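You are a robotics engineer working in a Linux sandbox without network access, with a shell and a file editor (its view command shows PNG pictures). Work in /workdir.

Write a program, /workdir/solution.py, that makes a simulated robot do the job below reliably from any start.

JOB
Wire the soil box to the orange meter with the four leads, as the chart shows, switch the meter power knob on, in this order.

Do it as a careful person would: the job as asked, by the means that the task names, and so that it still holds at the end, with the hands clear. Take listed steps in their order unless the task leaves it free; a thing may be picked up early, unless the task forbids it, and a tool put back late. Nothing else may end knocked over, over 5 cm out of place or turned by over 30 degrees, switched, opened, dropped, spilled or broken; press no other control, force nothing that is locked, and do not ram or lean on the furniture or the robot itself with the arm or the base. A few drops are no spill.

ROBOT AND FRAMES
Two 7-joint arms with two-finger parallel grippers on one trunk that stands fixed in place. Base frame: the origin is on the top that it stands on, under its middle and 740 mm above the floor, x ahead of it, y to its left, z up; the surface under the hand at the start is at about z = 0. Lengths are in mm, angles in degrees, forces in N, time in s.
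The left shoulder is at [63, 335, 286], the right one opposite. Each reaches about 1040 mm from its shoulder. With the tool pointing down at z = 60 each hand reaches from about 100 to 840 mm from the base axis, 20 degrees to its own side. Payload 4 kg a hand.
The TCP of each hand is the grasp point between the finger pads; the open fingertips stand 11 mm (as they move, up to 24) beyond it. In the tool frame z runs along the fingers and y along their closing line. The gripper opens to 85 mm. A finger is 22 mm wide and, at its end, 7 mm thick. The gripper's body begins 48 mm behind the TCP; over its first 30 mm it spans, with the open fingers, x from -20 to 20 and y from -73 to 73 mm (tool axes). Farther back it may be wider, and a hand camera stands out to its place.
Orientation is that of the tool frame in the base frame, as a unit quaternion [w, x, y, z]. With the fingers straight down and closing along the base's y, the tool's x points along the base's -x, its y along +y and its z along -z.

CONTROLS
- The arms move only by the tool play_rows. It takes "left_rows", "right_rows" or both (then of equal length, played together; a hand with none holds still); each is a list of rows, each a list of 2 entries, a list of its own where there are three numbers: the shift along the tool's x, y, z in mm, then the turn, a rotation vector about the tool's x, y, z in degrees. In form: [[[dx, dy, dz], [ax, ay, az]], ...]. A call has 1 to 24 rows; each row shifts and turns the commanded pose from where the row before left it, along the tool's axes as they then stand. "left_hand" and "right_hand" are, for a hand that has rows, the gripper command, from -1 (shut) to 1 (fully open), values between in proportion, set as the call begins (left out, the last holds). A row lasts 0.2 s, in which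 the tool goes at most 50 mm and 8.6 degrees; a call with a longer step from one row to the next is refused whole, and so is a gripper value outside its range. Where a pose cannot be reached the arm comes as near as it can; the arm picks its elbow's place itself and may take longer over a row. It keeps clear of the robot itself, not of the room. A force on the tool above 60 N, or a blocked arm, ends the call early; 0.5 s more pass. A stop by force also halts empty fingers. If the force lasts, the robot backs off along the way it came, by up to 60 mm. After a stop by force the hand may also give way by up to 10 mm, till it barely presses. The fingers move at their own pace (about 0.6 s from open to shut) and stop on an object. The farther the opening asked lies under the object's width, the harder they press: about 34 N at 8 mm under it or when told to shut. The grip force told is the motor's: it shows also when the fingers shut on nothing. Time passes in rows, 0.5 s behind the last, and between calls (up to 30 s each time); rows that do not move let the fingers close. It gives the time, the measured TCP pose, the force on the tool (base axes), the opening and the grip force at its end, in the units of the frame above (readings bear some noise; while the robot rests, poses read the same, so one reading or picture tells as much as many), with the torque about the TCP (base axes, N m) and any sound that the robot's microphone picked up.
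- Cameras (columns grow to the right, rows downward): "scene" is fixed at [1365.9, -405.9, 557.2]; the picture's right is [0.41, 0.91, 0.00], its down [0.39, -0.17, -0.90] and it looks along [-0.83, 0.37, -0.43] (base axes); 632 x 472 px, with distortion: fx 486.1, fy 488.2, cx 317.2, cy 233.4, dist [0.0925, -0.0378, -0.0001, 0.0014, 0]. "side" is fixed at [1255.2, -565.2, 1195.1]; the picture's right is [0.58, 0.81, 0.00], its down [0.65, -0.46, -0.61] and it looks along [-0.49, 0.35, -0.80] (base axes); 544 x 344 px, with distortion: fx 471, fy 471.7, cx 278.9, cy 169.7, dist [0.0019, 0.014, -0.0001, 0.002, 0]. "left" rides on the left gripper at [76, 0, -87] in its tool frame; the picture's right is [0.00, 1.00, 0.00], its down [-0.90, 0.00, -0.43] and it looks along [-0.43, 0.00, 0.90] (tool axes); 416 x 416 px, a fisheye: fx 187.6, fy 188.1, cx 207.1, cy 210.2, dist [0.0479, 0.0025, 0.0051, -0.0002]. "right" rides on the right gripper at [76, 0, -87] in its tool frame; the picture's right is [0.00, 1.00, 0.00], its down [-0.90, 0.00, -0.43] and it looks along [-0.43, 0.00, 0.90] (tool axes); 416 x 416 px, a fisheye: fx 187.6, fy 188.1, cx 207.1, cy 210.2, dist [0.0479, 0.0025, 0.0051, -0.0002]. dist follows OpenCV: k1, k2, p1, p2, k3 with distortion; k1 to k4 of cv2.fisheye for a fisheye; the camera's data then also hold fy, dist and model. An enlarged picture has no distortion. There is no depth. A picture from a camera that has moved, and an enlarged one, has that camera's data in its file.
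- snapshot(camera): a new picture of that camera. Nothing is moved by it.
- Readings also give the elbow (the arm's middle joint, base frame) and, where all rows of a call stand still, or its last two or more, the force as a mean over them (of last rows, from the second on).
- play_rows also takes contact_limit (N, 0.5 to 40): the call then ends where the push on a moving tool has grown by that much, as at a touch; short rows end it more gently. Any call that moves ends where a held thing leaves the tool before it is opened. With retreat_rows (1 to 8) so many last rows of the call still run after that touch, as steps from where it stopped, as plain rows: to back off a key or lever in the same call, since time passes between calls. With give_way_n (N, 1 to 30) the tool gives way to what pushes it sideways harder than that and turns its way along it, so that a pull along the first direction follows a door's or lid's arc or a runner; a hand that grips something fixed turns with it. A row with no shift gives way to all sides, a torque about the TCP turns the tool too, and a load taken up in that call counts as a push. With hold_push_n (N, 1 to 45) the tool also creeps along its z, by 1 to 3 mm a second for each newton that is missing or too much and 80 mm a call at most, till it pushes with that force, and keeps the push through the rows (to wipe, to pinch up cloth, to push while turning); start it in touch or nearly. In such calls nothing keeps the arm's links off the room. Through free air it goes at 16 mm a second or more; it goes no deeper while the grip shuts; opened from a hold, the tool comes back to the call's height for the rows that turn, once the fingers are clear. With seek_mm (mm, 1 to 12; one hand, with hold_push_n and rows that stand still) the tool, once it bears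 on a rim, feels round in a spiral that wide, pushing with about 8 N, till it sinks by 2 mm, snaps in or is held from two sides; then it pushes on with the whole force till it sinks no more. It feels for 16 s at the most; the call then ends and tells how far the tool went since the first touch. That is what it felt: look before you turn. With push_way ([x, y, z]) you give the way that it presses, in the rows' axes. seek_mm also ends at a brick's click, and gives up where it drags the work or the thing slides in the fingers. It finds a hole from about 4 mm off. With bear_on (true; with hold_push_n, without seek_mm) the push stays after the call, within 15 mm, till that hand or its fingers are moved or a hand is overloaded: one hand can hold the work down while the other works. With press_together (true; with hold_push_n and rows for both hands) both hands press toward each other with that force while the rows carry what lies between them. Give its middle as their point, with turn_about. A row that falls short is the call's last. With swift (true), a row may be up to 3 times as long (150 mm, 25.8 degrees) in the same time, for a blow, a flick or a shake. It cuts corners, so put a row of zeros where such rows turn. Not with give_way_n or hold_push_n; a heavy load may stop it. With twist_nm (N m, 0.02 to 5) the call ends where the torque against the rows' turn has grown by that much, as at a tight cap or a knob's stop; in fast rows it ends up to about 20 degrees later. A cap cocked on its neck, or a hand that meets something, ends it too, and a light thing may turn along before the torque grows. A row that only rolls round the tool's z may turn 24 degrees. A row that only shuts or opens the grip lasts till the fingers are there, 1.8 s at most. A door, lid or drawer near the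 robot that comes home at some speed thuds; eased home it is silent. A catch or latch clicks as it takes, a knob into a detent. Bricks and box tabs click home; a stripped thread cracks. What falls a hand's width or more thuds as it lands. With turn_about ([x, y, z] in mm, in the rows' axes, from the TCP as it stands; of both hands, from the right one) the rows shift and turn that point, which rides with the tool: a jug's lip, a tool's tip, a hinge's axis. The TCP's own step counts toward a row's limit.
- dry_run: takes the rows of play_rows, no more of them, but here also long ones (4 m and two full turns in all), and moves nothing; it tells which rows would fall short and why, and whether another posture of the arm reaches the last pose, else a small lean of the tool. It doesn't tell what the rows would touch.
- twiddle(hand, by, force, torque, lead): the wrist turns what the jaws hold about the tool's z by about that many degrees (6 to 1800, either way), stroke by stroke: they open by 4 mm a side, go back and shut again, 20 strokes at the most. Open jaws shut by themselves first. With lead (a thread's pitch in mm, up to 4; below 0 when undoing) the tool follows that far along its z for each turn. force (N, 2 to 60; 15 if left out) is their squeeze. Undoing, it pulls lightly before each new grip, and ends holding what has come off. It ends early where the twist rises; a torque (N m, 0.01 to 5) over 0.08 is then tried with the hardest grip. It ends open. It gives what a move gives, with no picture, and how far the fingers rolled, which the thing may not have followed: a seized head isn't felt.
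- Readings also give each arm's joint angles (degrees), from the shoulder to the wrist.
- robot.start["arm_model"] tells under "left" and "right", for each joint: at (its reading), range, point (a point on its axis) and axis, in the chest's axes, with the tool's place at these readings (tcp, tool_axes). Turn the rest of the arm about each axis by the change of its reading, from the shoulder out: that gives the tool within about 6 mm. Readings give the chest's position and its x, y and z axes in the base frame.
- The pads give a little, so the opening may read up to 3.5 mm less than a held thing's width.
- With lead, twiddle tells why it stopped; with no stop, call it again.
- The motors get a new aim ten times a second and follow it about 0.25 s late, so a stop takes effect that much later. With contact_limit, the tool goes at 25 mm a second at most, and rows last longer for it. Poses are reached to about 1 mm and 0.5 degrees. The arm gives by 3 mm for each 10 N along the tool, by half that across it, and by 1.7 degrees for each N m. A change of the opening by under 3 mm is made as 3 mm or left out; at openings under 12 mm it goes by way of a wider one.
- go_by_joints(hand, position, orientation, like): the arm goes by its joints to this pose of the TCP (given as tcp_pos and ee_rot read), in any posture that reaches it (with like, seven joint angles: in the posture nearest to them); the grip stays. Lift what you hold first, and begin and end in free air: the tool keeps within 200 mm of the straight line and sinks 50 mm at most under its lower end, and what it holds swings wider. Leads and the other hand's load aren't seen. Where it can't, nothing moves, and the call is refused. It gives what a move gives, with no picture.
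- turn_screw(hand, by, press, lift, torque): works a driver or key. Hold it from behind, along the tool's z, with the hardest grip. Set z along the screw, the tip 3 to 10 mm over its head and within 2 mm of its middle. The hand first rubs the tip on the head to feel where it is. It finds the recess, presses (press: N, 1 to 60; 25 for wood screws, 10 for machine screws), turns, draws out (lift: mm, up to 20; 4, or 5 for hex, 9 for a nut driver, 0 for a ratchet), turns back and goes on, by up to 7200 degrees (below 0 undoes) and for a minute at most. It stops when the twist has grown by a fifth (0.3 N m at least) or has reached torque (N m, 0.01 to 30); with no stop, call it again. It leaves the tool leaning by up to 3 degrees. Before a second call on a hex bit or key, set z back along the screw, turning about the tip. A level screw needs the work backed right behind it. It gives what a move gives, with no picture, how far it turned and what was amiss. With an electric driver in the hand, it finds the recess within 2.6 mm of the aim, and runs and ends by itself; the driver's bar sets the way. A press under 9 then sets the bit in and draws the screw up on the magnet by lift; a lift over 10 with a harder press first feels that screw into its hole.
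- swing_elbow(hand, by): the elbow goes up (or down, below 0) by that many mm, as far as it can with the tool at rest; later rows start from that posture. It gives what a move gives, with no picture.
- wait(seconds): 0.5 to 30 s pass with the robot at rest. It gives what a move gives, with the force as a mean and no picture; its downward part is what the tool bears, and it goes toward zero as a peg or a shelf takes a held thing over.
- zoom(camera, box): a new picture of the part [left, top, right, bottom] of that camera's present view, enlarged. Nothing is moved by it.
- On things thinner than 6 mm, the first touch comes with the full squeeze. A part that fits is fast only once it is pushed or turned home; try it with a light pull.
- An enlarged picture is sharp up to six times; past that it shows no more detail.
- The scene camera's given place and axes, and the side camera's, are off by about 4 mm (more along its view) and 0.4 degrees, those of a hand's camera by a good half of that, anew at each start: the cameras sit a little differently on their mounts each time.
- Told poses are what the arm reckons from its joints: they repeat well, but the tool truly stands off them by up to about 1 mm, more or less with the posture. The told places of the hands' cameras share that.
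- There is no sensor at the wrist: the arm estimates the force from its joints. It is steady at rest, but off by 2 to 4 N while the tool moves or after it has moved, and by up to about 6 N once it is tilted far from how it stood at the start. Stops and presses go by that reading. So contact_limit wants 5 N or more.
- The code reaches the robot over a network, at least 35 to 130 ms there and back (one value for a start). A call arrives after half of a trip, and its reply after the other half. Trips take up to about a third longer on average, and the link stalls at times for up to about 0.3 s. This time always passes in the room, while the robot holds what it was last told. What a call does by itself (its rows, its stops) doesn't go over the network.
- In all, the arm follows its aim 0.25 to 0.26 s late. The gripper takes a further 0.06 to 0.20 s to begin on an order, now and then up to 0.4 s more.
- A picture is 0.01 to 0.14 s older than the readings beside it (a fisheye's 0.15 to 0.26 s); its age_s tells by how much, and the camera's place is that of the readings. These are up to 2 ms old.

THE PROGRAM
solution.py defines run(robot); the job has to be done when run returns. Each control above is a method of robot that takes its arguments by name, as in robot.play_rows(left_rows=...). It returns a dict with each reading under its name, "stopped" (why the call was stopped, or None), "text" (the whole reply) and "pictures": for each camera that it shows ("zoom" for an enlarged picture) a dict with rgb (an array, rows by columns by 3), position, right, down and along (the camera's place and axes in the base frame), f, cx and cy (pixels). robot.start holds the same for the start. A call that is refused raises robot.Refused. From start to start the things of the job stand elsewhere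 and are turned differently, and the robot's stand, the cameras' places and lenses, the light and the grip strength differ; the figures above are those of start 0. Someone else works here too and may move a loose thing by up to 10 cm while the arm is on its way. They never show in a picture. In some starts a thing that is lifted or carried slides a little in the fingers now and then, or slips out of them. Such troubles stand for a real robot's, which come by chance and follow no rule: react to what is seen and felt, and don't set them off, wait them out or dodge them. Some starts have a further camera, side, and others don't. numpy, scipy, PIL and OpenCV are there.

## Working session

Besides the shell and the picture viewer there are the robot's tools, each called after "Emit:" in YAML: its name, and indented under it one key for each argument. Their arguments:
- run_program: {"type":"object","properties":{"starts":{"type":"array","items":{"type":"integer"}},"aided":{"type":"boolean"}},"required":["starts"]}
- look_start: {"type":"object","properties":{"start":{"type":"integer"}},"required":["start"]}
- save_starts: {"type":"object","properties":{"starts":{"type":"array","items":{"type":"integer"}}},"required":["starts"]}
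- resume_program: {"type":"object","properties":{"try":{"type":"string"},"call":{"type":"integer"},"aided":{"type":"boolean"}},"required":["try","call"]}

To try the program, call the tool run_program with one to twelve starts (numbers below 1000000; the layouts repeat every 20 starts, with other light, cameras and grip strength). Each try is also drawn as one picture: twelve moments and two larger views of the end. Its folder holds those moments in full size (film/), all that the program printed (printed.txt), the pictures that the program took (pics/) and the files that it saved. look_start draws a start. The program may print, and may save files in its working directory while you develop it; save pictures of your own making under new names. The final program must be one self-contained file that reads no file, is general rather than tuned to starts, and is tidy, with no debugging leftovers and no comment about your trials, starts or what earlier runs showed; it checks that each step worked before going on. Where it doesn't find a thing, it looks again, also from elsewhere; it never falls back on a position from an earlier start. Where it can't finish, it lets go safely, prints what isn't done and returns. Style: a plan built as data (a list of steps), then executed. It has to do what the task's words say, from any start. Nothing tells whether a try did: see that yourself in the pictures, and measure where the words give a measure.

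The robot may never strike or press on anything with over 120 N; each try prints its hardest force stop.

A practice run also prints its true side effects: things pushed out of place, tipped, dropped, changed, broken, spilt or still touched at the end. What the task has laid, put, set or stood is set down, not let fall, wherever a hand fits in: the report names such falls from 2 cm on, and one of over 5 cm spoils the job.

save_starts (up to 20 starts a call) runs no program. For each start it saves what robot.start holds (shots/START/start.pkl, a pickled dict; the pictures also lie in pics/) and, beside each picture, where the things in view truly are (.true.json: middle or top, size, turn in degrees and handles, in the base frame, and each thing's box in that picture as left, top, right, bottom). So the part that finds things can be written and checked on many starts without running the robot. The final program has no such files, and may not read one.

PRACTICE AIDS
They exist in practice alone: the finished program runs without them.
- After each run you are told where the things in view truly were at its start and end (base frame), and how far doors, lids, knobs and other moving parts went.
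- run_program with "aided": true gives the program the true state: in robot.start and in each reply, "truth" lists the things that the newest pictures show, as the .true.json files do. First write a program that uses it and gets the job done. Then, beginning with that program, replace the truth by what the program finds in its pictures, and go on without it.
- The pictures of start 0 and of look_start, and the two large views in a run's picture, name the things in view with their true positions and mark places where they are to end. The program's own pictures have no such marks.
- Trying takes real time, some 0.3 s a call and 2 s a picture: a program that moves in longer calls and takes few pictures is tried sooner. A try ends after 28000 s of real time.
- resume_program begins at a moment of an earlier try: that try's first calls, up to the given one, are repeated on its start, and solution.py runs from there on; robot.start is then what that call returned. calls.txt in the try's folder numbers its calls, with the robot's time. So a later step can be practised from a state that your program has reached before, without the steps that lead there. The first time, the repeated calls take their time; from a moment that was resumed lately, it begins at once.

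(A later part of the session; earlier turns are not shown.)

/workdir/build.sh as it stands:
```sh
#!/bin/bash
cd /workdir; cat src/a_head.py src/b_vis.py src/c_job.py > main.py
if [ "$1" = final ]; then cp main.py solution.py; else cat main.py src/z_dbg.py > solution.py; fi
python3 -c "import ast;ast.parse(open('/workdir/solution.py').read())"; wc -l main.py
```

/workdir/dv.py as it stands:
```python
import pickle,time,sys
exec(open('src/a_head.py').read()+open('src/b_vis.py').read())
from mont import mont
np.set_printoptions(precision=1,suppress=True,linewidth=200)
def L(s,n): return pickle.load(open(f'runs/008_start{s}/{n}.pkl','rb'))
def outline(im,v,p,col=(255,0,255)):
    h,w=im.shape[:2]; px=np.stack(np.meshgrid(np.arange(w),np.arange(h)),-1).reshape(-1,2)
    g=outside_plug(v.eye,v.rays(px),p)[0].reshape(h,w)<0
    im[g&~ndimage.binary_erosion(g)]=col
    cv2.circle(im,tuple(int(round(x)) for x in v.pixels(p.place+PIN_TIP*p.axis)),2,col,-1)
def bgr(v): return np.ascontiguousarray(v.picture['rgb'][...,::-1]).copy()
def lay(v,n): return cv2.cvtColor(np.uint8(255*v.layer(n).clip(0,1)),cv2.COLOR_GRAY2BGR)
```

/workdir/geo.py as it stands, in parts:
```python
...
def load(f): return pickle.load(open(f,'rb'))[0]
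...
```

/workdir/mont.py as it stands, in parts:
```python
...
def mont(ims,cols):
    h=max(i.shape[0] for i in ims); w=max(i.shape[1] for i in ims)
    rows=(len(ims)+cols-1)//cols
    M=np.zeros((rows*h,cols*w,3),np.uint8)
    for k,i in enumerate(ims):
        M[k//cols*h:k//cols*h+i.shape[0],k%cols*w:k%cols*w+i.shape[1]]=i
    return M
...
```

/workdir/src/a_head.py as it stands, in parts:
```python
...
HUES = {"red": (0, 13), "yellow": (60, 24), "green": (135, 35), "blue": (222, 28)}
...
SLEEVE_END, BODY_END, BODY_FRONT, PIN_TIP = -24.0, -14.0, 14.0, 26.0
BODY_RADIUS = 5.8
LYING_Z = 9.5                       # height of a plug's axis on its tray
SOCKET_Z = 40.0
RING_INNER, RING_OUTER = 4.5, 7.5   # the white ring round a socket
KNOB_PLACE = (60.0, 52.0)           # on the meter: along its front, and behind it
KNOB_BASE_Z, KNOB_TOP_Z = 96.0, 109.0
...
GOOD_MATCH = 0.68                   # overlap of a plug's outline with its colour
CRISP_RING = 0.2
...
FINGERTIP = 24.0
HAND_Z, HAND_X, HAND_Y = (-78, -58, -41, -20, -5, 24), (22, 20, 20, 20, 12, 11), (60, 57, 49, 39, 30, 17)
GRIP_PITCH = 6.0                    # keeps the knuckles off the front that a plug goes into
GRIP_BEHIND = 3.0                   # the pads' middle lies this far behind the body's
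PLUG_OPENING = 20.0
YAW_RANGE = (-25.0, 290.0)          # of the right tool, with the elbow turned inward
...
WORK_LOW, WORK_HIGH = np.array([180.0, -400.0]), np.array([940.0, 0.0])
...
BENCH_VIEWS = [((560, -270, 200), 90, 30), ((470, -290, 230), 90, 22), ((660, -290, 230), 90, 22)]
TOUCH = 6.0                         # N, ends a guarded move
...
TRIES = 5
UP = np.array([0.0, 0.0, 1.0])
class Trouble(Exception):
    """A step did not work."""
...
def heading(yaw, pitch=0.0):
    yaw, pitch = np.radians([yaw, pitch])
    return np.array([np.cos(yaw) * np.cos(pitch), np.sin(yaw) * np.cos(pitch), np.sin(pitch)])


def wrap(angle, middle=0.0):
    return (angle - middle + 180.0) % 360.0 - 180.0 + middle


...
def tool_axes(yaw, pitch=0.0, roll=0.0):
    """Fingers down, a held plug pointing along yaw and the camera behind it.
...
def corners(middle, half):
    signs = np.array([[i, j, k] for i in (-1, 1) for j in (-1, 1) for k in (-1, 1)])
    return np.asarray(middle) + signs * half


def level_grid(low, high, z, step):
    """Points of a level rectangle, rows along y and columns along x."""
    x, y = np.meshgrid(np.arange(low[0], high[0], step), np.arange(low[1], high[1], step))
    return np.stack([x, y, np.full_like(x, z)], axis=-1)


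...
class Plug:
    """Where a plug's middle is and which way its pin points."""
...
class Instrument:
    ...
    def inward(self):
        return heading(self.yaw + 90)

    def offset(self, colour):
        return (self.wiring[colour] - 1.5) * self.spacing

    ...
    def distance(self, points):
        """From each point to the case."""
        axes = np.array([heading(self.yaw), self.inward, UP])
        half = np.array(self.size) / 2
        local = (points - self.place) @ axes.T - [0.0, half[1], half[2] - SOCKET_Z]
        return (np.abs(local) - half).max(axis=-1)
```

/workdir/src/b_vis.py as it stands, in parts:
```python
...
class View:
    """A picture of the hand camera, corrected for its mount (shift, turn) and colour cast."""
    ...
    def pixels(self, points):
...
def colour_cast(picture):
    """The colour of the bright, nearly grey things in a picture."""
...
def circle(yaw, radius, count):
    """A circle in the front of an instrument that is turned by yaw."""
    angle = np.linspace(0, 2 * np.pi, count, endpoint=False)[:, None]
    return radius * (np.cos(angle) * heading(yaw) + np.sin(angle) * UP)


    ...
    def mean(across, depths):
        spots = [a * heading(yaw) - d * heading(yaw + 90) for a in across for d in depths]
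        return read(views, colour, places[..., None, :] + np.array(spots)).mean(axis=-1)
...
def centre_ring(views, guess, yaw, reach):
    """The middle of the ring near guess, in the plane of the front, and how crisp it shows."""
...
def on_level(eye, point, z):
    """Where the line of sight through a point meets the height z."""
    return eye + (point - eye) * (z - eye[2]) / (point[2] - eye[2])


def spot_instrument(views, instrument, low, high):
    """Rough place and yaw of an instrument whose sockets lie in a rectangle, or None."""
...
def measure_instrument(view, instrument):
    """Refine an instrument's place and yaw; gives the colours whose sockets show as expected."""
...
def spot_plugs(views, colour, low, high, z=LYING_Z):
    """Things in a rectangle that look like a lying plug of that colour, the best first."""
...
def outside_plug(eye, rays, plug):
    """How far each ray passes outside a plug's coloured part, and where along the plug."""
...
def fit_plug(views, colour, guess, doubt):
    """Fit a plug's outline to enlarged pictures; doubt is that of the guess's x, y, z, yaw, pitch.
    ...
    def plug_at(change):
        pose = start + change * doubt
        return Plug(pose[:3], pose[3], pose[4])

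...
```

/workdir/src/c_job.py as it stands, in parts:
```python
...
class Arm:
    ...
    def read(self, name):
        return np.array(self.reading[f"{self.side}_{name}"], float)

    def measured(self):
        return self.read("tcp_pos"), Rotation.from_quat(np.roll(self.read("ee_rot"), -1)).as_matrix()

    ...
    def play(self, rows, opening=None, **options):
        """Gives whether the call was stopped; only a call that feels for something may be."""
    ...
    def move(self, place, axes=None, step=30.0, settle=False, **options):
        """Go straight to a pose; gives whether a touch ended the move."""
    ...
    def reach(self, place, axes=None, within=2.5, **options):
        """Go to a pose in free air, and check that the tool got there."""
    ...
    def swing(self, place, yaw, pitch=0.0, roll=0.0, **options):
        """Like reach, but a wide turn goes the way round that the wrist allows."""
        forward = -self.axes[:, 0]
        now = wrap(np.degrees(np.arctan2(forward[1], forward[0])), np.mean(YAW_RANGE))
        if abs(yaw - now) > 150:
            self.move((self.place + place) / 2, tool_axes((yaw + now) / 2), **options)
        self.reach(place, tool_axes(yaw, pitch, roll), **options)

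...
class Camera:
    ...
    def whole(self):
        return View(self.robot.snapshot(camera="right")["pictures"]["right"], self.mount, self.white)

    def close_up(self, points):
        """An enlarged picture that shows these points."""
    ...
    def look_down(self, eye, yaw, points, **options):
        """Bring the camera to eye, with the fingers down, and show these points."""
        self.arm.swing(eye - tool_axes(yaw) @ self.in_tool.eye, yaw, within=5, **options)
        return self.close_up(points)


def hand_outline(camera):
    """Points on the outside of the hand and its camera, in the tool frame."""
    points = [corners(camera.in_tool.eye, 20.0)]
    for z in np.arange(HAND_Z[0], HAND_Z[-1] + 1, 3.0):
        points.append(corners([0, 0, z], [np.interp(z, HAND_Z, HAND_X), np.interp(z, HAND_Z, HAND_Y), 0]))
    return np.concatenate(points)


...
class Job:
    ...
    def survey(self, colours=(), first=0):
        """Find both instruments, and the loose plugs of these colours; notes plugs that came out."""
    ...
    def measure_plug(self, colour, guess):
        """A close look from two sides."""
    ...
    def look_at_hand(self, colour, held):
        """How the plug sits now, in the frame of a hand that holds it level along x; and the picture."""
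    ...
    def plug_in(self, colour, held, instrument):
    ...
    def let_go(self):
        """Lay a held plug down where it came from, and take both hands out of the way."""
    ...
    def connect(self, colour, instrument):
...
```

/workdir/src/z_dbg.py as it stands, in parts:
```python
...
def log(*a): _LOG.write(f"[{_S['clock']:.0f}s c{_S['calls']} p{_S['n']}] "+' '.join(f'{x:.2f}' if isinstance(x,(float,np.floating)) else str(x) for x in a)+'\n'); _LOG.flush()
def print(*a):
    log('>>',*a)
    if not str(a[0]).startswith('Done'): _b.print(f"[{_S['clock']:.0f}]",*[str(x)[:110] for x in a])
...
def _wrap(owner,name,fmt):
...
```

View /tmp/a.png

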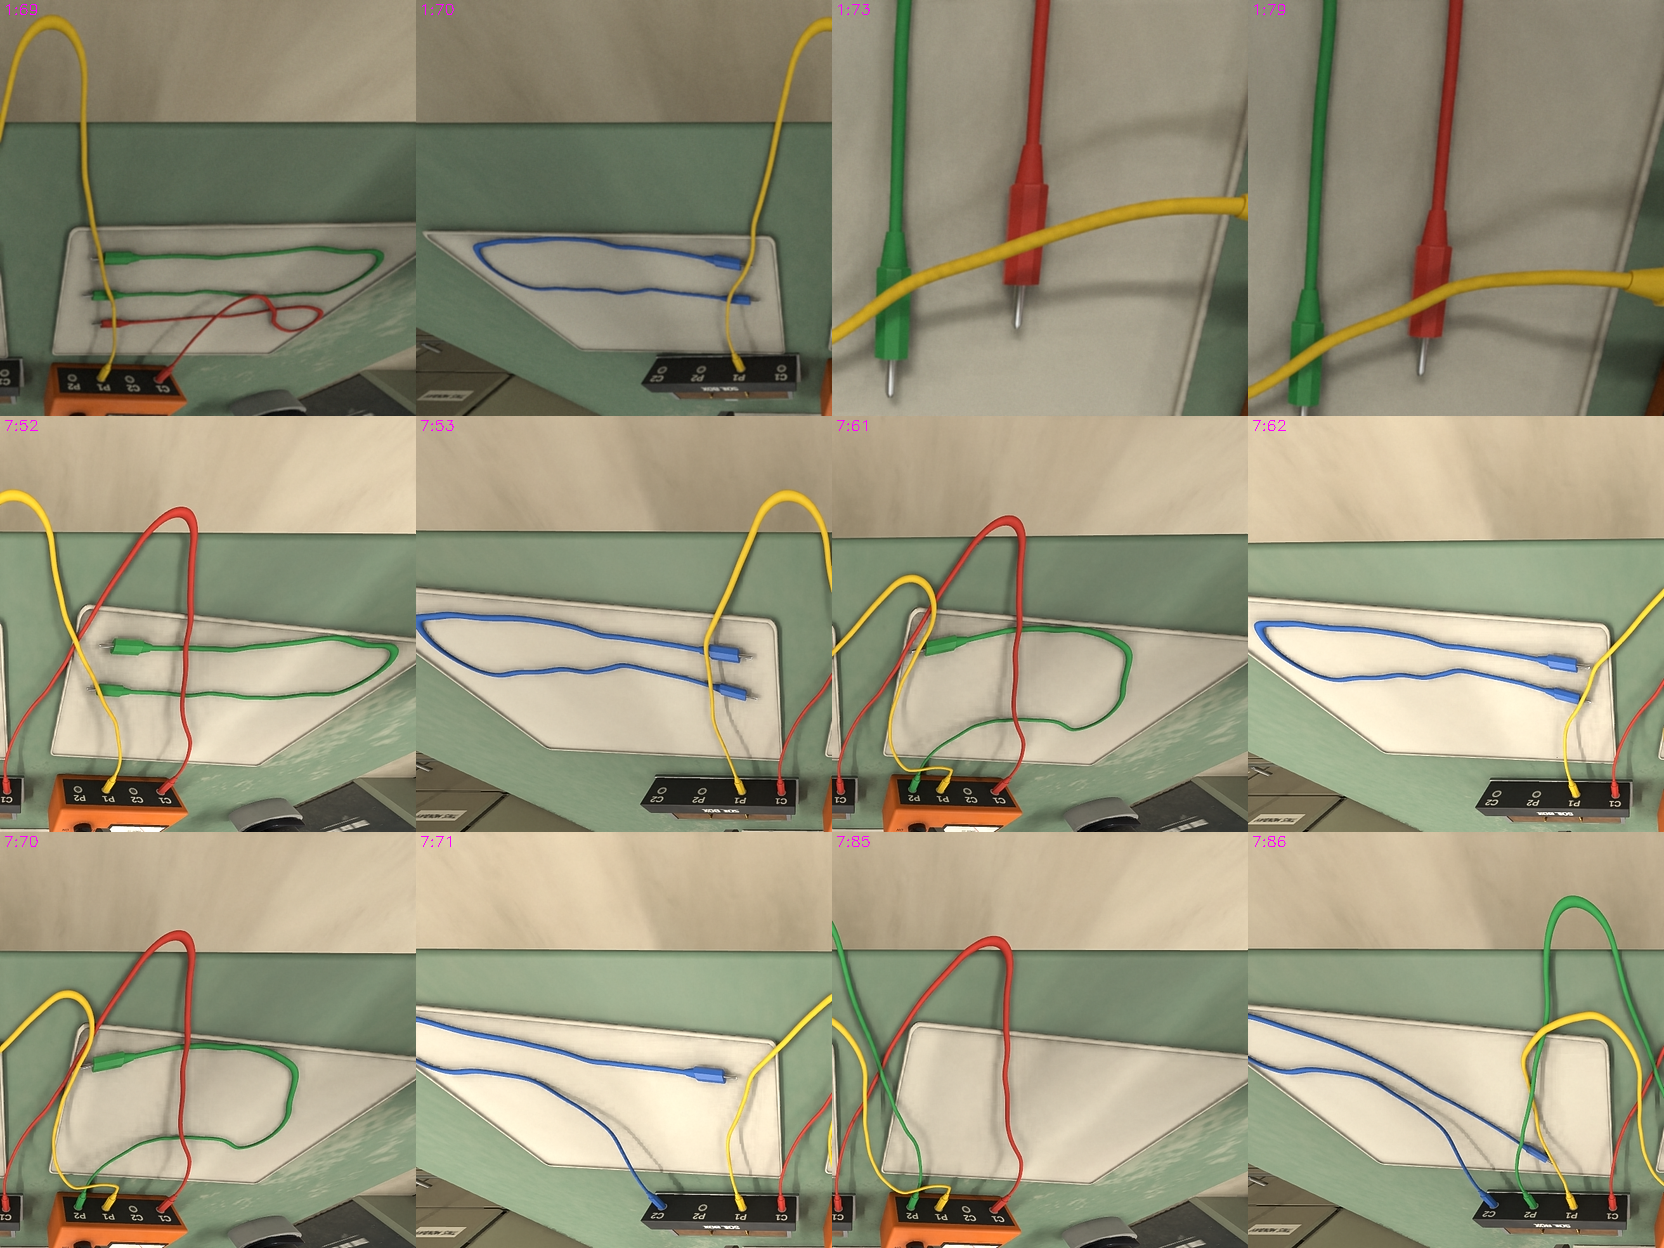

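```bash
cd /workdir; cat > ed.py <<'E'
import re
class F:
    def __init__(s,p): s.p='/workdir/src/'+p; s.t=open(s.p).read()
    def r(s,a,b):
        assert s.t.count(a)==1,(s.t.count(a),a[:70]); s.t=s.t.replace(a,b); return s
    def between(s,a,b,new):
        assert s.t.count(a)==1,(s.t.count(a),a); i=s.t.index(a); j=s.t.index(b,i+1) if b else len(s.t); s.t=s.t[:i]+new+s.t[j:]; return s
    def save(s): open(s.p,'w').write(s.t)
E
python3 - <<'E'
from ed import F
f=F('a_head.py')
f.between('    def distance(self, points):',None,'''    def surface(self):
        """Points on the case's top and front, and on the plugs in it."""
        width, depth, height = self.size
        across = np.linspace(-width / 2, width / 2, 40)
        local = [(x, y, height) for x in across for y in np.linspace(0, depth, 15)]
        local += [(x, 0, z) for x in across for z in np.linspace(0, height, 12)]
        local += [(self.offset(colour) + x, -y, SOCKET_Z + 6)
                  for colour in self.seated for x in (-5, 5) for y in range(0, 40, 6)]
        return self.place - SOCKET_Z * UP + np.array(local) @ [heading(self.yaw), self.inward, UP]

''')
f.r('''    as_expected: set = field(default_factory=set)  # colours whose sockets last looked right\n''','')
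f.r('''# A plug, along''','''# The order of the plugs. A finished lead springs out in a wide bow across the trays, so the
# leads whose bows would lie over other plugs are finished last.
ORDER = [("red", "meter"), ("yellow", "soil box"), ("red", "soil box"), ("blue", "soil box"),
         ("green", "meter"), ("blue", "meter"), ("green", "soil box"), ("yellow", "meter")]

# A plug, along''')
f.r("PLUG_OPENING = 20.0\n","GRIP_DEPTH = 19.7                   # from the TCP down to a plug that was taken off a floor\nPLUG_OPENING = 20.0\n")
f.r("CRISP_RING = 0.2","CRISP_RING = 0.25")
f.save()

f=F('b_vis.py')
f.between('def measure_instrument','def measure_knob','''def measure_instrument(view, instrument):
    """Refine an instrument's place and yaw from its rings and plugs; gives whether they showed.

    A plug that is seen to have come out is no longer counted as seated.
    """
    found, empty = {}, set()
    for colour in instrument.wiring:
        if colour in instrument.seated:
            plug, match = fit_plug([view], colour, instrument.home(colour), (5, 5, 0.01, 0.3, 0.01))
            if match > GOOD_MATCH:
                found[colour] = plug.place + BODY_FRONT * plug.axis
                continue
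        ring, crisp = centre_ring([view], instrument.socket(colour), instrument.yaw, 5.0)
        bare = view.read("lead", ring + circle(instrument.yaw, RING_INNER, 12)).max() < 0.3
        if crisp > CRISP_RING and bare:
            found[colour] = on_level(view.eye, ring, SOCKET_Z)
            empty.add(colour)
    if len(found) < 3:
        return False

    def misses(pose):
        return np.array([socket[:2] - pose[:2] - instrument.offset(colour) * heading(pose[2])[:2]
                         for colour, socket in found.items()])
    weights = np.array([[1.0 if colour in empty else 0.4] for colour in found])
    pose = least_squares(lambda pose: (weights * misses(pose)).ravel(), [*instrument.place[:2], instrument.yaw],
                         loss="soft_l1", f_scale=0.5).x
    if np.sum(np.linalg.norm(misses(pose), axis=1) < 3.0) < 3:
        return False
    instrument.place, instrument.yaw = np.array([*pose[:2], SOCKET_Z]), pose[2]
    instrument.seated -= empty | {colour for colour, miss in zip(found, misses(pose))
                                  if miss @ instrument.inward[:2] < -5.0}
    return True


''')
f.r('''def spot_plugs(views, colour, low, high, z=LYING_Z):
    """Things in a rectangle that look like a lying plug of that colour, the best first."""
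    step = 1.5
    grid = level_grid(low, high, z, step)
    paint = read(views, colour, grid)
''','''def spot_plugs(views, colour, low, high, known=()):
    """Things in a rectangle that look like a lying plug of that colour and aren't a known one."""
    step = 1.5
    grid = level_grid(low, high, LYING_Z, step)
    paint = read(views, colour, grid)
    for plug in known:
        paint[outside_plug(views[0].eye, grid.reshape(-1, 3), plug).reshape(paint.shape) < 6] = 0
''')
f.between('def outside_plug','def fit_plug','''def outside_plug(eye, points, plug):
    """How far the line of sight through each point passes outside a plug's coloured part."""
    axis, start = plug.axis, eye - plug.place
    rays = (points - eye) / np.linalg.norm(points - eye, axis=1, keepdims=True)
    lengthwise = rays @ axis
    crosswise = rays - lengthwise[:, None] * axis
    spread = np.linalg.norm(crosswise, axis=1) + 1e-9
    along = start @ axis - lengthwise * (crosswise @ start) / spread ** 2
    across = np.abs(crosswise @ np.cross(start, axis)) / spread

    def outside(radius, rear, front):
        overhang = np.abs(lengthwise) / spread * np.sqrt(np.maximum(radius ** 2 - across ** 2, 0))
        return np.maximum(across - radius, (np.maximum(rear - along, along - front) - overhang) * spread)
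    sleeve = np.interp(along, [SLEEVE_END, BODY_END], [2.8, 4.4])
    return np.minimum(outside(BODY_RADIUS, BODY_END, BODY_FRONT), outside(sleeve, SLEEVE_END, BODY_END))


''')
f.r('''            rays = points - view.eye
            rays /= np.linalg.norm(rays, axis=1, keepdims=True)
''','')
f.r("(outside_plug(view.eye, rays, plug)[0] < margin)","(outside_plug(view.eye, points, plug) < margin)").r("(view.eye, rays[used], paint[used])","(view.eye, points[used], paint[used])")
f.r("[outside_plug(eye, rays, plug_at(change))[0] for eye, rays, _ in samples]","[outside_plug(eye, spots, plug_at(change)) for eye, spots, _ in samples]")
f.r('''def fit_mount(''','''def cables_around(views, plug):
    """Where cables pass near a plug, as seen from above: (along, across) of their points."""
    along, across = np.meshgrid(np.arange(-62.0, 62.0), np.arange(-21.0, 21.1))
    points = plug.place + along[..., None] * heading(plug.yaw) + across[..., None] * heading(plug.yaw + 90)
    taken = np.zeros(along.shape, bool)
    for height in range(-6, 40, 5):
        shown = []
        for view in views:
            raised = (points + height * UP).reshape(-1, 3)
            shown.append((view.read("lead", raised) > 0.5) & (outside_plug(view.eye, raised, plug) > 1.5))
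        taken |= np.all(shown, axis=0).reshape(along.shape)
    return along[taken], np.abs(across[taken])


def fit_mount(''')
f.save()

f=F('c_job.py')
f.between('def hand_outline','# ----------------------------------------------------------------','''def clearance(tips, axes, eye, points):
    """Between points and a hand with its fingertips at tips and its camera at eye (tool frame)."""
    x, y, z = ((points - tips) @ axes + [0, 0, FINGERTIP]).T
    hand = np.max([np.abs(x) - np.interp(z, HAND_Z, HAND_X), np.abs(y) - np.interp(z, HAND_Z, HAND_Y),
                   z - FINGERTIP], axis=0)
    camera = np.max([np.abs(x - eye[0]) - 22, np.abs(y) - 25, z - eye[2] - 18], axis=0)
    return np.minimum(hand, camera).min()


''')
f.r("        self.outline = hand_outline(self.camera)\n","")
f.r("        self.loose = {}             # colour -> its plugs that lie about, the innermost first\n","")
f.between('    def survey(','    def calibrate','''    def survey(self, colours=(), first=0):
        """Find both instruments; gives the loose plugs of these colours, the innermost first."""
        wanted, loose = list(self.instruments), {colour: [] for colour in colours}
        for place, yaw, pitch in BENCH_VIEWS[first:] + BENCH_VIEWS[:first]:
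            self.right.swing(place, yaw, pitch, within=5, opening=85)
            views = [self.camera.close_up(corners([place[0] + side, -235, 20], [120, 85, 0]))
                     for side in (-100, 100)]
            wanted = [instrument for instrument in wanted if not self.locate(instrument, views)]
            if wanted:
                continue
            for colour, plugs in loose.items():
                for plug in self.loose_plugs(colour, views):
                    if all(np.linalg.norm(plug.place - other.place) > 11 for other in plugs):
                        plugs.append(plug)
                plugs.sort(key=lambda plug: -plug.place[1])
            if all(len(loose[colour]) >= sum(colour not in i.seated for i in self.instruments) for colour in colours):
                break
        if wanted:
            raise Trouble(f"the {wanted[0].name} isn't found")
        return loose

    def locate(self, instrument, views):
        for search in (False, True):
            if search:
                rough = spot_instrument([self.camera.whole(), *views], instrument, WORK_LOW, WORK_HIGH)
                if rough is None:
                    return False
                instrument.place, instrument.yaw = rough
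            if instrument.place is not None:
                view = self.camera.close_up(corners(instrument.place, [1.5 * instrument.spacing + 35, 35, 15]))
                if measure_instrument(view, instrument):
                    return True
        return False

    def loose_plugs(self, colour, views):
        """The plugs of a colour that lie about, or hang in a socket without being home."""
        def best_fit(guess, yaw_doubt):
            return max((fit_plug([view], colour, guess, (5, 5, 0.01, yaw_doubt, 0.01)) for view in views),
                       key=lambda fit: fit[1])

        seated, plugs = [], []
        for instrument in self.instruments:
            home = instrument.home(colour)
            if colour in instrument.seated:
                seated.append(home)
                continue
            plug, match = best_fit(Plug(home.place - 6 * home.axis, home.yaw), 3)
            if match > GOOD_MATCH and np.linalg.norm(plug.place - home.place) < 15:
                plugs.append(plug)
        fits = [best_fit(guess, 10) for guess in spot_plugs(views, colour, WORK_LOW, WORK_HIGH, seated + plugs)]
        return plugs + [plug for plug, match in fits if match > GOOD_MATCH - 0.08]

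''')
f.r('''        self.survey(HUES)
        plugs = [(colour, plug) for colour in HUES for plug in self.loose[colour]]''','''        plugs = [(colour, plug) for colour, found in self.survey(HUES).items() for plug in found]''')
f.between('    def wiring_steps','    # ---- taking a plug','')
f.between('    def measure_plug','    def look_at_hand','''    def measure_plug(self, colour, guess):
        """A close look from two sides."""
        yaw = wrist_yaw(guess.yaw)
        views = [self.camera.look_down(guess.place + 215 * UP + side * heading(yaw + 90), yaw,
                                       corners(guess.place, [60, 60, 0]), opening=PLUG_OPENING)
                 for side in (-40, 40)]
        plug, match = fit_plug(views, colour, guess, (5, 5, 5, 10, 8))
        if match < GOOD_MATCH:
            raise Trouble(f"the {colour} plug isn't where it was seen")
        if abs(plug.pitch) < 4:
            plug.pitch = 0.0
        return plug, views

    def clear_lean(self, plug, ahead):
        """The least roll that keeps the hand off the instruments, at the plug and ahead of it."""
        points = np.concatenate([instrument.surface() for instrument in self.instruments]
                                + [corners(self.knob_place(), [14, 14, KNOB_TOP_Z - KNOB_BASE_Z])])

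        def room(roll):
            axes = tool_axes(wrist_yaw(plug.yaw), GRIP_PITCH + plug.pitch, roll)
            tips = plug.place - GRIP_BEHIND * plug.axis + (FINGERTIP - GRIP_DEPTH) * axes[:, 2]
            return min(clearance(tips + shift * heading(plug.yaw), axes, self.camera.in_tool.eye, points)
                       for shift in {0, ahead})
        roll = min(range(-18, 19), key=lambda roll: abs(roll) + 10 * max(0.0, 1 - room(roll)))
        return roll if room(roll) > -2 else None

    def landing(self, plug, cables, attempt):
        """How far ahead of the grip, with what opening and roll the fingers come down clear of cables."""
        along, across = cables

        def cost(option):
            ahead, opening = option
            under = (np.abs(along + GRIP_BEHIND - ahead) < HAND_X[-1] + 2) & (across > opening / 2 - 2)
            return np.sum(under & (across < opening / 2 + 8)) + 0.2 * abs(ahead)
        options = [(ahead, PLUG_OPENING) for ahead in range(-45, 46, 3)] + [(45, 0.0)]
        if attempt % 3 == 2:        # the shortest way has failed twice
            options = [option for option in options if abs(option[0]) > 30]
        for ahead, opening in sorted(options, key=cost):
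            roll = self.clear_lean(plug, ahead)
            if roll is not None:
                return ahead, opening, roll
        raise Trouble("there is no room for the hand at the plug")

    def take(self, colour, guess, attempt):
        """Pick a plug up; gives how it sits in the hand.

        Where a cable crosses it, the fingers come down beside that and sweep it away.
        """
        arm = self.right
        plug, views = self.measure_plug(colour, guess)
        along, across = cables = cables_around(views, plug)
        ahead, opening, roll = self.landing(plug, cables, attempt)
        angles = wrist_yaw(plug.yaw), GRIP_PITCH + plug.pitch, roll
        wide = PLUG_OPENING + 28 * abs(np.sin(np.radians(angles[0] - plug.yaw)))
        down, forward = tool_axes(*angles)[:, 2], heading(plug.yaw)
        grip = plug.place - GRIP_BEHIND * plug.axis - GRIP_DEPTH * down

        arm.swing(grip + ahead * forward - 85 * down, *angles, opening=opening and wide)
        arm.reach(grip + ahead * forward - 18 * down, within=1.0)
        if ahead:
            if arm.move(grip + ahead * forward + 4 * down, step=3, contact_limit=TOUCH):
                arm.move(arm.place + 1.5 * UP)
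            arm.grip(wide)
            arm.move(grip + (arm.place - grip) @ down * down, step=6)
        if arm.move(grip + 4 * down, step=3, contact_limit=TOUCH):
            arm.move(arm.place + 0.6 * UP)
        width = arm.grip(0)
        place, axes = self.taken_from = arm.measured()
        held = Plug(tool_axes(0, GRIP_PITCH) @ axes.T @ (plug.place - place), 0.0)
        if not 9.5 < width < 13.5 or held.place[2] < -GRIP_DEPTH - 3:
            raise Trouble(f"the fingers don't get round the {colour} plug")

        over_pin = along[(along > ahead - GRIP_BEHIND) & (along < PIN_TIP + 4) & (across < 10)]
        if plug.place[2] > 30 or len(over_pin) > 10:        # out of a socket, or from under a cable
            arm.move(arm.place + 2 * UP - (PIN_TIP + 6 - np.min(over_pin, initial=12)) * forward, step=8)
        arm.move(arm.place - 50 * down, step=15, settle=True)
        return self.look_at_hand(colour, held)[0]

''')
f.r('''        if not snapped:
            arm.play(''','''        if not snapped and self.depth(held, socket, instrument) < 4:
            arm.play(''').r("instrument) > 4 else 15)","instrument) > 3 else 15)")
f.between('    def connect(','    # ---- the knob','''    def connect(self, colour, instrument):
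        for attempt in range(TRIES):
            try:
                plugs = self.survey([colour], first=attempt % len(BENCH_VIEWS))[colour]
                if not plugs:
                    raise Trouble(f"no loose {colour} plug is found")
                self.plug_in(colour, self.take(colour, plugs[0], attempt), instrument)
                return
            except Trouble as trouble:
                print(f"Trying again: {trouble}")
                self.let_go()
        raise Trouble(f"the {colour} lead isn't in the {instrument.name}")

    def check_wiring(self):
        for _ in range(3):
            self.survey()
            out = [(colour, i) for i in self.instruments for colour in HUES if colour not in i.seated]
            if not out:
                return
            for colour, instrument in out:
                self.connect(colour, instrument)
        raise Trouble("the plugs don't stay in")

''')
f.r('''    def find_knob(self):
        meter = self.meter
        guess = meter.place + KNOB_PLACE[0] * heading(meter.yaw) + KNOB_PLACE[1] * meter.inward
        guess[2] = KNOB_BASE_Z
''','''    def knob_place(self):
        meter = self.meter
        return (meter.place + KNOB_PLACE[0] * heading(meter.yaw) + KNOB_PLACE[1] * meter.inward
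                + (KNOB_BASE_Z - SOCKET_Z) * UP)

    def find_knob(self):
        meter, guess = self.meter, self.knob_place()
''')
f.between('def run(robot)',None,'''def make_plan(job):
    """The steps, as (what it does, how)."""
    named = {instrument.name: instrument for instrument in job.instruments}
    return [("get ready", job.get_ready),
            ("read the chart", job.study_chart),
            ("calibrate the hand camera", job.calibrate),
            *[(f"plug the {colour} lead into the {name}", partial(job.connect, colour, named[name]))
              for colour, name in ORDER],
            ("check the wiring", job.check_wiring),
            ("switch the meter on", job.switch_on),
            ("take the hands away", job.withdraw)]


def run(robot):
    job = Job(robot)
    plan = make_plan(job)
    for number, (name, step) in enumerate(plan):
        try:
            step()
        except (Trouble, robot.Refused) as trouble:
            print(f"Stopped: {trouble}")
            print("Not done: " + "; ".join(name for name, _ in plan[number:]))
            job.let_go()
            return
        print(f"Done: {name}")
''')
f.r('''class Arm:''','''def wrist_yaw(yaw):
    """The nearest yaw that the right wrist can take."""
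    return float(np.clip(wrap(yaw, np.mean(YAW_RANGE)), *YAW_RANGE))


class Arm:''')
f.save()
f=F('z_dbg.py')
f.r("(i,i.place[:2],i.yaw,'missing',set(HUES)-r))","(i,i.place[:2],i.yaw,r,len(i.seated),_S.pop('all',[])))")
f.r("_S.update(match=r[1]))","_S.update(match=r[1]) or (d[3]==.3 and _S.setdefault('all',[]).append(f'm{r[1]:.2f}')) or None)")
f.r("lambda r,*a:_S.update(crisp=r[1]))","lambda r,*a:_S.update(crisp=r[1]) or (a[3]==5 and _S.setdefault('all',[]).append(f'r{r[1]:.2f}')) or None)")
f.r("(j.loose,))","(r,))").r("_wrap(Job,'grasp_pose',lambda r,j,p:(np.array(r[1]),))","_wrap(Job,'landing',lambda r,j,p,c,a:(r,int((c[1]>8).sum())))")
f.save()
E
sed -i 's/g=outside_plug(v.eye,v.rays(px),p)\[0\]/g=outside_plug(v.eye,v.eye+100*v.rays(px),p)/' dv.py
cat >> dv.py <<'E'
_C={}
def PV(d,i,mount=None):
    if d not in _C:
        P=pickle.load(open(f'runs/{d}/pics.pkl','rb'))
        import re; m=re.search(r'fit_mount (\[.*?\])',open(f'runs/{d}/log.txt').read())
        for p,_ in P: p['rgb']=cv2.imdecode(p['rgb'],1)
        _C[d]=(P,np.array(eval(m.group(1))) if m else np.zeros(6),colour_cast({'rgb':cv2.imread(f'runs/{d}/pics/000_right.png')[...,::-1]}))
    P,m,w=_C[d]; return View(P[i-1][0],m,w)
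E
./build.sh; cat > t2.py <<'E'
from dv import *
ims=[]
for d,i,c,g in (('009_start1',73,'red',Plug(np.array([437.6,-220.5,9.5]),2.7)),('009_start1',79,'red',Plug(np.array([420.8,-220.3,9.5]),3.8)),('009_start1',100,'red',Plug(np.array([437.6,-247,9.5]),-3.)),('009_start7',56,'green',Plug(np.array([468.7,-277.8,9.5]),-3.))):
    hv=[PV(d,i),PV(d,i+1)]; q,m=fit_plug(hv,c,g,(5,5,5,10,8)); im=bgr(hv[0]); outline(im,hv[0],q)
    a,b=cables_around(hv,q); print(q,m,len(a))
    for x,y in zip(a,b): cv2.circle(im,tuple(np.int_(hv[0].pixels(q.place+x*heading(q.yaw)+y*heading(q.yaw+90))).tolist()),0,(255,0,0),-1)
    ims.append(im)
cv2.imwrite('/tmp/a.png',mont(ims,4))
E
python3 t2.py
```

```text
977 main.py
Plug(place=array([ 438.2, -218. ,    9.1]), yaw=np.float64(2.657227692480506), pitch=np.float64(1.89198118988415)) 0.861487068741503 224
Plug(place=array([ 433.2, -218.6,   11. ]), yaw=np.float64(2.7874805724037435), pitch=np.float64(3.864919893088489)) 0.8129402594925051 306
Plug(place=array([ 437.6, -246.3,   11.3]), yaw=np.float64(-3.9095509916955757), pitch=np.float64(4.522692673745866)) 0.8945020315470699 940
Plug(place=array([ 466.9, -277.1,   10.5]), yaw=np.float64(-3.3963416170832295), pitch=np.float64(2.796853634087194)) 0.9012473303084118 276
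```

View /tmp/a.png

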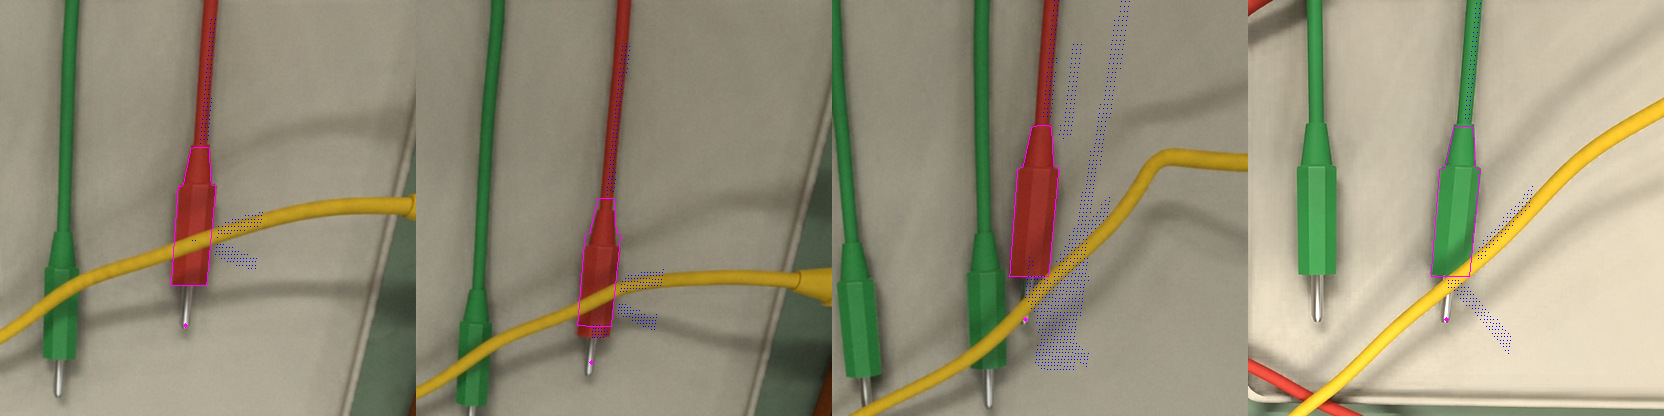

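```bash
cd /workdir; python3 - <<'E'
from ed import F
f=F('c_job.py')
f.r('''        plug, match = fit_plug(views, colour, guess, (5, 5, 5, 10, 8))
''','''        guesses = [Plug(guess.place + shift * guess.axis, guess.yaw + turn)
                   for shift in (-12, 0, 12) for turn in (0, 180)]
        plug, match = max((fit_plug(views, colour, guess, (5, 5, 5, 10, 8)) for guess in guesses),
                          key=lambda fit: fit[1])
''')
f.r("(along > ahead - GRIP_BEHIND) & (along < PIN_TIP + 4)","(along > max(ahead - GRIP_BEHIND, BODY_END)) & (along < PIN_TIP + 4)")
f.save()
f=F('z_dbg.py')
f.r("(c,r[0],_S['match'],_truth","(c,r[0],_truth")
f.save()
E
./build.sh
```

```text
980 main.py
```

Emit:
run_program:
  starts: [0,1,2,3]
  aided: true

```text
start 0: the program ran to its end; ended at 463 s after 410 calls; force stops 0; side effects: none; picture: runs/010_start0/film.png
truly, at the start (base frame, mm): red lead middle [310.0, -225.0, 6.0]; red plug middle [473.0, -235.0, 10.0], turned -86.0 degrees; red plug middle [471.0, -195.0, 10.0], turned -87.0 degrees; yellow lead middle [826.0, -221.0, 6.0]; yellow plug middle [662.0, -226.0, 10.0], turned 85.0 degrees; yellow plug middle [666.0, -186.0, 10.0], turned 85.0 degrees; green lead middle [314.0, -305.0, 6.0]; green plug middle [478.0, -315.0, 10.0], turned -86.0 degrees; green plug middle [476.0, -275.0, 10.0], turned -87.0 degrees; blue lead middle [819.0, -300.0, 6.0]; blue plug middle [655.0, -306.0, 10.0], turned 85.0 degrees; blue plug middle [658.0, -266.0, 10.0], turned 85.0 degrees; meter power knob middle [470.0, -78.0, 97.0], turned to 0.0 degrees (shut 0.0, open 120.0); resistivity meter middle [410.0, -65.0, 44.0], turned 0.0 degrees; wiring chart middle [559.0, 196.0, 133.0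], turned 0.0 degrees; left lead tray middle [342.0, -263.0, 4.0], turned 3.0 degrees
truly, at the end (base frame, mm): red lead middle [477.0, -286.0, 16.0]; red plug middle [605.0, -140.0, 40.0], turned 0.0 degrees; red plug middle [335.0, -142.0, 40.0], turned 0.0 degrees; yellow lead middle [570.0, -248.0, 22.0]; yellow plug middle [435.0, -142.0, 40.0], turned 0.0 degrees; yellow plug middle [675.0, -140.0, 40.0], turned 0.0 degrees; green lead middle [618.0, -287.0, 16.0]; green plug middle [745.0, -140.0, 40.0], turned 0.0 degrees; green plug middle [485.0, -142.0, 40.0], turned 0.0 degrees; blue lead middle [599.0, -248.0, 20.0]; blue plug middle [385.0, -142.0, 40.0], turned 1.0 degrees; blue plug middle [815.0, -140.0, 40.0], turned -1.0 degrees; meter power knob middle [470.0, -78.0, 97.0], turned to 0.0 degrees (shut 0.0, open 120.0); resistivity meter middle [410.0, -65.0, 44.0], turned 0.0 degrees; wiring chart middle [559.0, 196.0, 133.0], turned 0.0 degrees; soil box middle [710.0, -86.0, 35.0], turned 0.0 degrees
truly, parts that move: meter power knob turns from 0 (shut) to 120 (open) degrees: 0 at the start, 0 to 0 on the way, 0 at the end
[313] Trying again: the green plug isn't where it was seen
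[368] Trying again: the yellow plug isn't where it was seen
[381] Trying again: the yellow plug isn't where it was seen
[393] Trying again: there is no room for the hand at the plug
[405] Trying again: the yellow plug isn't where it was seen
[461] Stopped: the knob isn't found
[461] Not done: switch the meter on; take the hands away
end 462.5 real 941

start 1: the program ran to its end; ended at 542 s after 462 calls; force stops 0; side effects: none; picture: runs/010_start1/film.png
truly, at the start (base frame, mm): red lead middle [302.0, -200.0, 6.0]; red plug middle [465.0, -217.0, 10.0], turned -89.0 degrees; red plug middle [464.0, -177.0, 10.0], turned -89.0 degrees; yellow lead middle [805.0, -192.0, 6.0]; yellow plug middle [642.0, -213.0, 10.0], turned 90.0 degrees; yellow plug middle [642.0, -173.0, 10.0], turned 90.0 degrees; green lead middle [303.0, -280.0, 6.0]; green plug middle [466.0, -297.0, 10.0], turned -89.0 degrees; green plug middle [465.0, -257.0, 10.0], turned -89.0 degrees; blue lead middle [804.0, -272.0, 6.0]; blue plug middle [642.0, -293.0, 10.0], turned 90.0 degrees; blue plug middle [642.0, -253.0, 10.0], turned 90.0 degrees; meter power knob middle [470.0, -78.0, 97.0], turned to 0.0 degrees (shut 0.0, open 120.0); wiring chart middle [560.0, 200.0, 133.0], turned 0.0 degrees; resistivity meter middle [410.0, -65.0, 44.0], turned 0.0 degrees; left lead tray middle [332.0, -240.0, 4.0], turned 1.0 degrees
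truly, at the end (base frame, mm): red lead middle [474.0, -286.0, 16.0]; red plug middle [605.0, -139.0, 40.0], turned 0.0 degrees; red plug middle [335.0, -143.0, 40.0], turned 0.0 degrees; yellow lead middle [571.0, -243.0, 19.0]; yellow plug middle [435.0, -142.0, 40.0], turned 1.0 degrees; yellow plug middle [675.0, -139.0, 40.0], turned 0.0 degrees; green lead middle [611.0, -288.0, 16.0]; green plug middle [745.0, -140.0, 40.0], turned 0.0 degrees; green plug middle [485.0, -142.0, 40.0], turned 0.0 degrees; blue lead middle [599.0, -247.0, 21.0]; blue plug middle [385.0, -143.0, 40.0], turned 1.0 degrees; blue plug middle [815.0, -140.0, 40.0], turned -1.0 degrees; meter power knob middle [470.0, -78.0, 97.0], turned to 120.0 degrees (shut 0.0, open 120.0); soil box middle [710.0, -85.0, 35.0], turned 0.0 degrees; resistivity meter middle [410.0, -65.0, 44.0], turned 0.0 degrees; right lead tray middle [775.0, -233.0, 4.0], turned 0.0 degrees
truly, parts that move: meter power knob turns from 0 (shut) to 120 (open) degrees: 0 at the start, 0 to 120 on the way, 120 at the end
[94] Trying again: the fingers don't get round the yellow plug
[113] Trying again: the fingers don't get round the yellow plug
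[138] Trying again: the fingers don't get round the yellow plug
[207] Trying again: the fingers don't get round the red plug
[453] Trying again: the yellow plug isn't where it was seen
[466] Trying again: the yellow plug isn't where it was seen
end 542.1 real 1101

start 2: the program ran to its end; ended at 515 s after 389 calls; force stops 0; side effects: none; picture: runs/010_start2/film.png
truly, at the start (base frame, mm): red lead middle [311.0, -209.0, 6.0]; red plug middle [474.0, -218.0, 10.0], turned -86.0 degrees; red plug middle [472.0, -179.0, 10.0], turned -86.0 degrees; yellow lead middle [805.0, -215.0, 6.0]; yellow plug middle [642.0, -235.0, 10.0], turned 90.0 degrees; yellow plug middle [642.0, -195.0, 10.0], turned 90.0 degrees; green lead middle [316.0, -289.0, 6.0]; green plug middle [479.0, -298.0, 10.0], turned -86.0 degrees; green plug middle [477.0, -258.0, 10.0], turned -86.0 degrees; blue lead middle [805.0, -295.0, 6.0]; blue plug middle [642.0, -315.0, 10.0], turned 90.0 degrees; blue plug middle [642.0, -275.0, 10.0], turned 90.0 degrees; meter power knob middle [470.0, -78.0, 97.0], turned to 0.0 degrees (shut 0.0, open 120.0); resistivity meter middle [410.0, -65.0, 44.0], turned 0.0 degrees; wiring chart middle [575.0, 198.0, 133.0], turned 1.0 degrees; left lead tray middle [343.0, -248.0, 4.0], turned 4.0 degrees
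truly, at the end (base frame, mm): red lead middle [489.0, -282.0, 17.0]; red plug middle [602.0, -138.0, 40.0], turned -1.0 degrees; red plug middle [331.0, -140.0, 40.0], turned 0.0 degrees; yellow lead middle [566.0, -250.0, 19.0]; yellow plug middle [431.0, -141.0, 40.0], turned 0.0 degrees; yellow plug middle [672.0, -138.0, 40.0], turned -1.0 degrees; green lead middle [610.0, -269.0, 16.0]; green plug middle [742.0, -140.0, 40.0], turned -1.0 degrees; green plug middle [481.0, -142.0, 40.0], turned -1.0 degrees; blue lead middle [594.0, -247.0, 20.0]; blue plug middle [381.0, -142.0, 40.0], turned 0.0 degrees; blue plug middle [812.0, -140.0, 40.0], turned -2.0 degrees; meter power knob middle [467.0, -78.0, 97.0], turned to 120.0 degrees (shut 0.0, open 120.0); soil box middle [708.0, -84.0, 35.0], turned -1.0 degrees; resistivity meter middle [407.0, -64.0, 44.0], turned -1.0 degrees; right lead tray middle [775.0, -255.0, 4.0], turned 0.0 degrees
truly, parts that move: meter power knob turns from 0 (shut) to 120 (open) degrees: 0 at the start, 0 to 120 on the way, 120 at the end
[353] Trying again: the green plug isn't where it was seen
[428] Trying again: the yellow plug isn't where it was seen
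end 514.5 real 1102

start 3: the program ran to its end; ended at 488 s after 383 calls; force stops 0; side effects: none; picture: runs/010_start3/film.png
truly, at the start (base frame, mm): red lead middle [306.0, -198.0, 6.0]; red plug middle [469.0, -214.0, 10.0], turned -89.0 degrees; red plug middle [469.0, -175.0, 10.0], turned -89.0 degrees; yellow lead middle [809.0, -196.0, 6.0]; yellow plug middle [647.0, -224.0, 10.0], turned 93.0 degrees; yellow plug middle [645.0, -184.0, 10.0], turned 93.0 degrees; green lead middle [308.0, -278.0, 6.0]; green plug middle [471.0, -294.0, 10.0], turned -89.0 degrees; green plug middle [470.0, -255.0, 10.0], turned -89.0 degrees; blue lead middle [812.0, -276.0, 6.0]; blue plug middle [651.0, -304.0, 10.0], turned 93.0 degrees; blue plug middle [649.0, -264.0, 10.0], turned 93.0 degrees; meter power knob middle [470.0, -78.0, 97.0], turned to 0.0 degrees (shut 0.0, open 120.0); wiring chart middle [549.0, 208.0, 133.0], turned -1.0 degrees; resistivity meter middle [410.0, -65.0, 44.0], turned 0.0 degrees; left lead tray middle [337.0, -237.0, 4.0], turned 1.0 degrees
truly, at the end (base frame, mm): red lead middle [472.0, -284.0, 16.0]; red plug middle [605.0, -140.0, 40.0], turned 0.0 degrees; red plug middle [333.0, -141.0, 40.0], turned 0.0 degrees; yellow lead middle [570.0, -245.0, 19.0]; yellow plug middle [433.0, -143.0, 40.0], turned 0.0 degrees; yellow plug middle [675.0, -139.0, 40.0], turned 0.0 degrees; green lead middle [612.0, -287.0, 16.0]; green plug middle [745.0, -139.0, 40.0], turned 0.0 degrees; green plug middle [483.0, -143.0, 40.0], turned -1.0 degrees; blue lead middle [598.0, -245.0, 21.0]; blue plug middle [383.0, -142.0, 40.0], turned 0.0 degrees; blue plug middle [815.0, -139.0, 40.0], turned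 -1.0 degrees; meter power knob middle [469.0, -78.0, 97.0], turned to 120.0 degrees (shut 0.0, open 120.0); wiring chart middle [549.0, 208.0, 133.0], turned -1.0 degrees; soil box middle [710.0, -85.0, 35.0], turned 0.0 degrees; resistivity meter middle [409.0, -65.0, 44.0], turned -1.0 degrees
truly, parts that move: meter power knob turns from 0 (shut) to 120 (open) degrees: 0 at the start, 0 to 120 on the way, 120 at the end
[288] Trying again: the right hand doesn't get to [901. -70. 138.]
[412] Trying again: the yellow plug isn't where it was seen
end 487.6 real 1063
```

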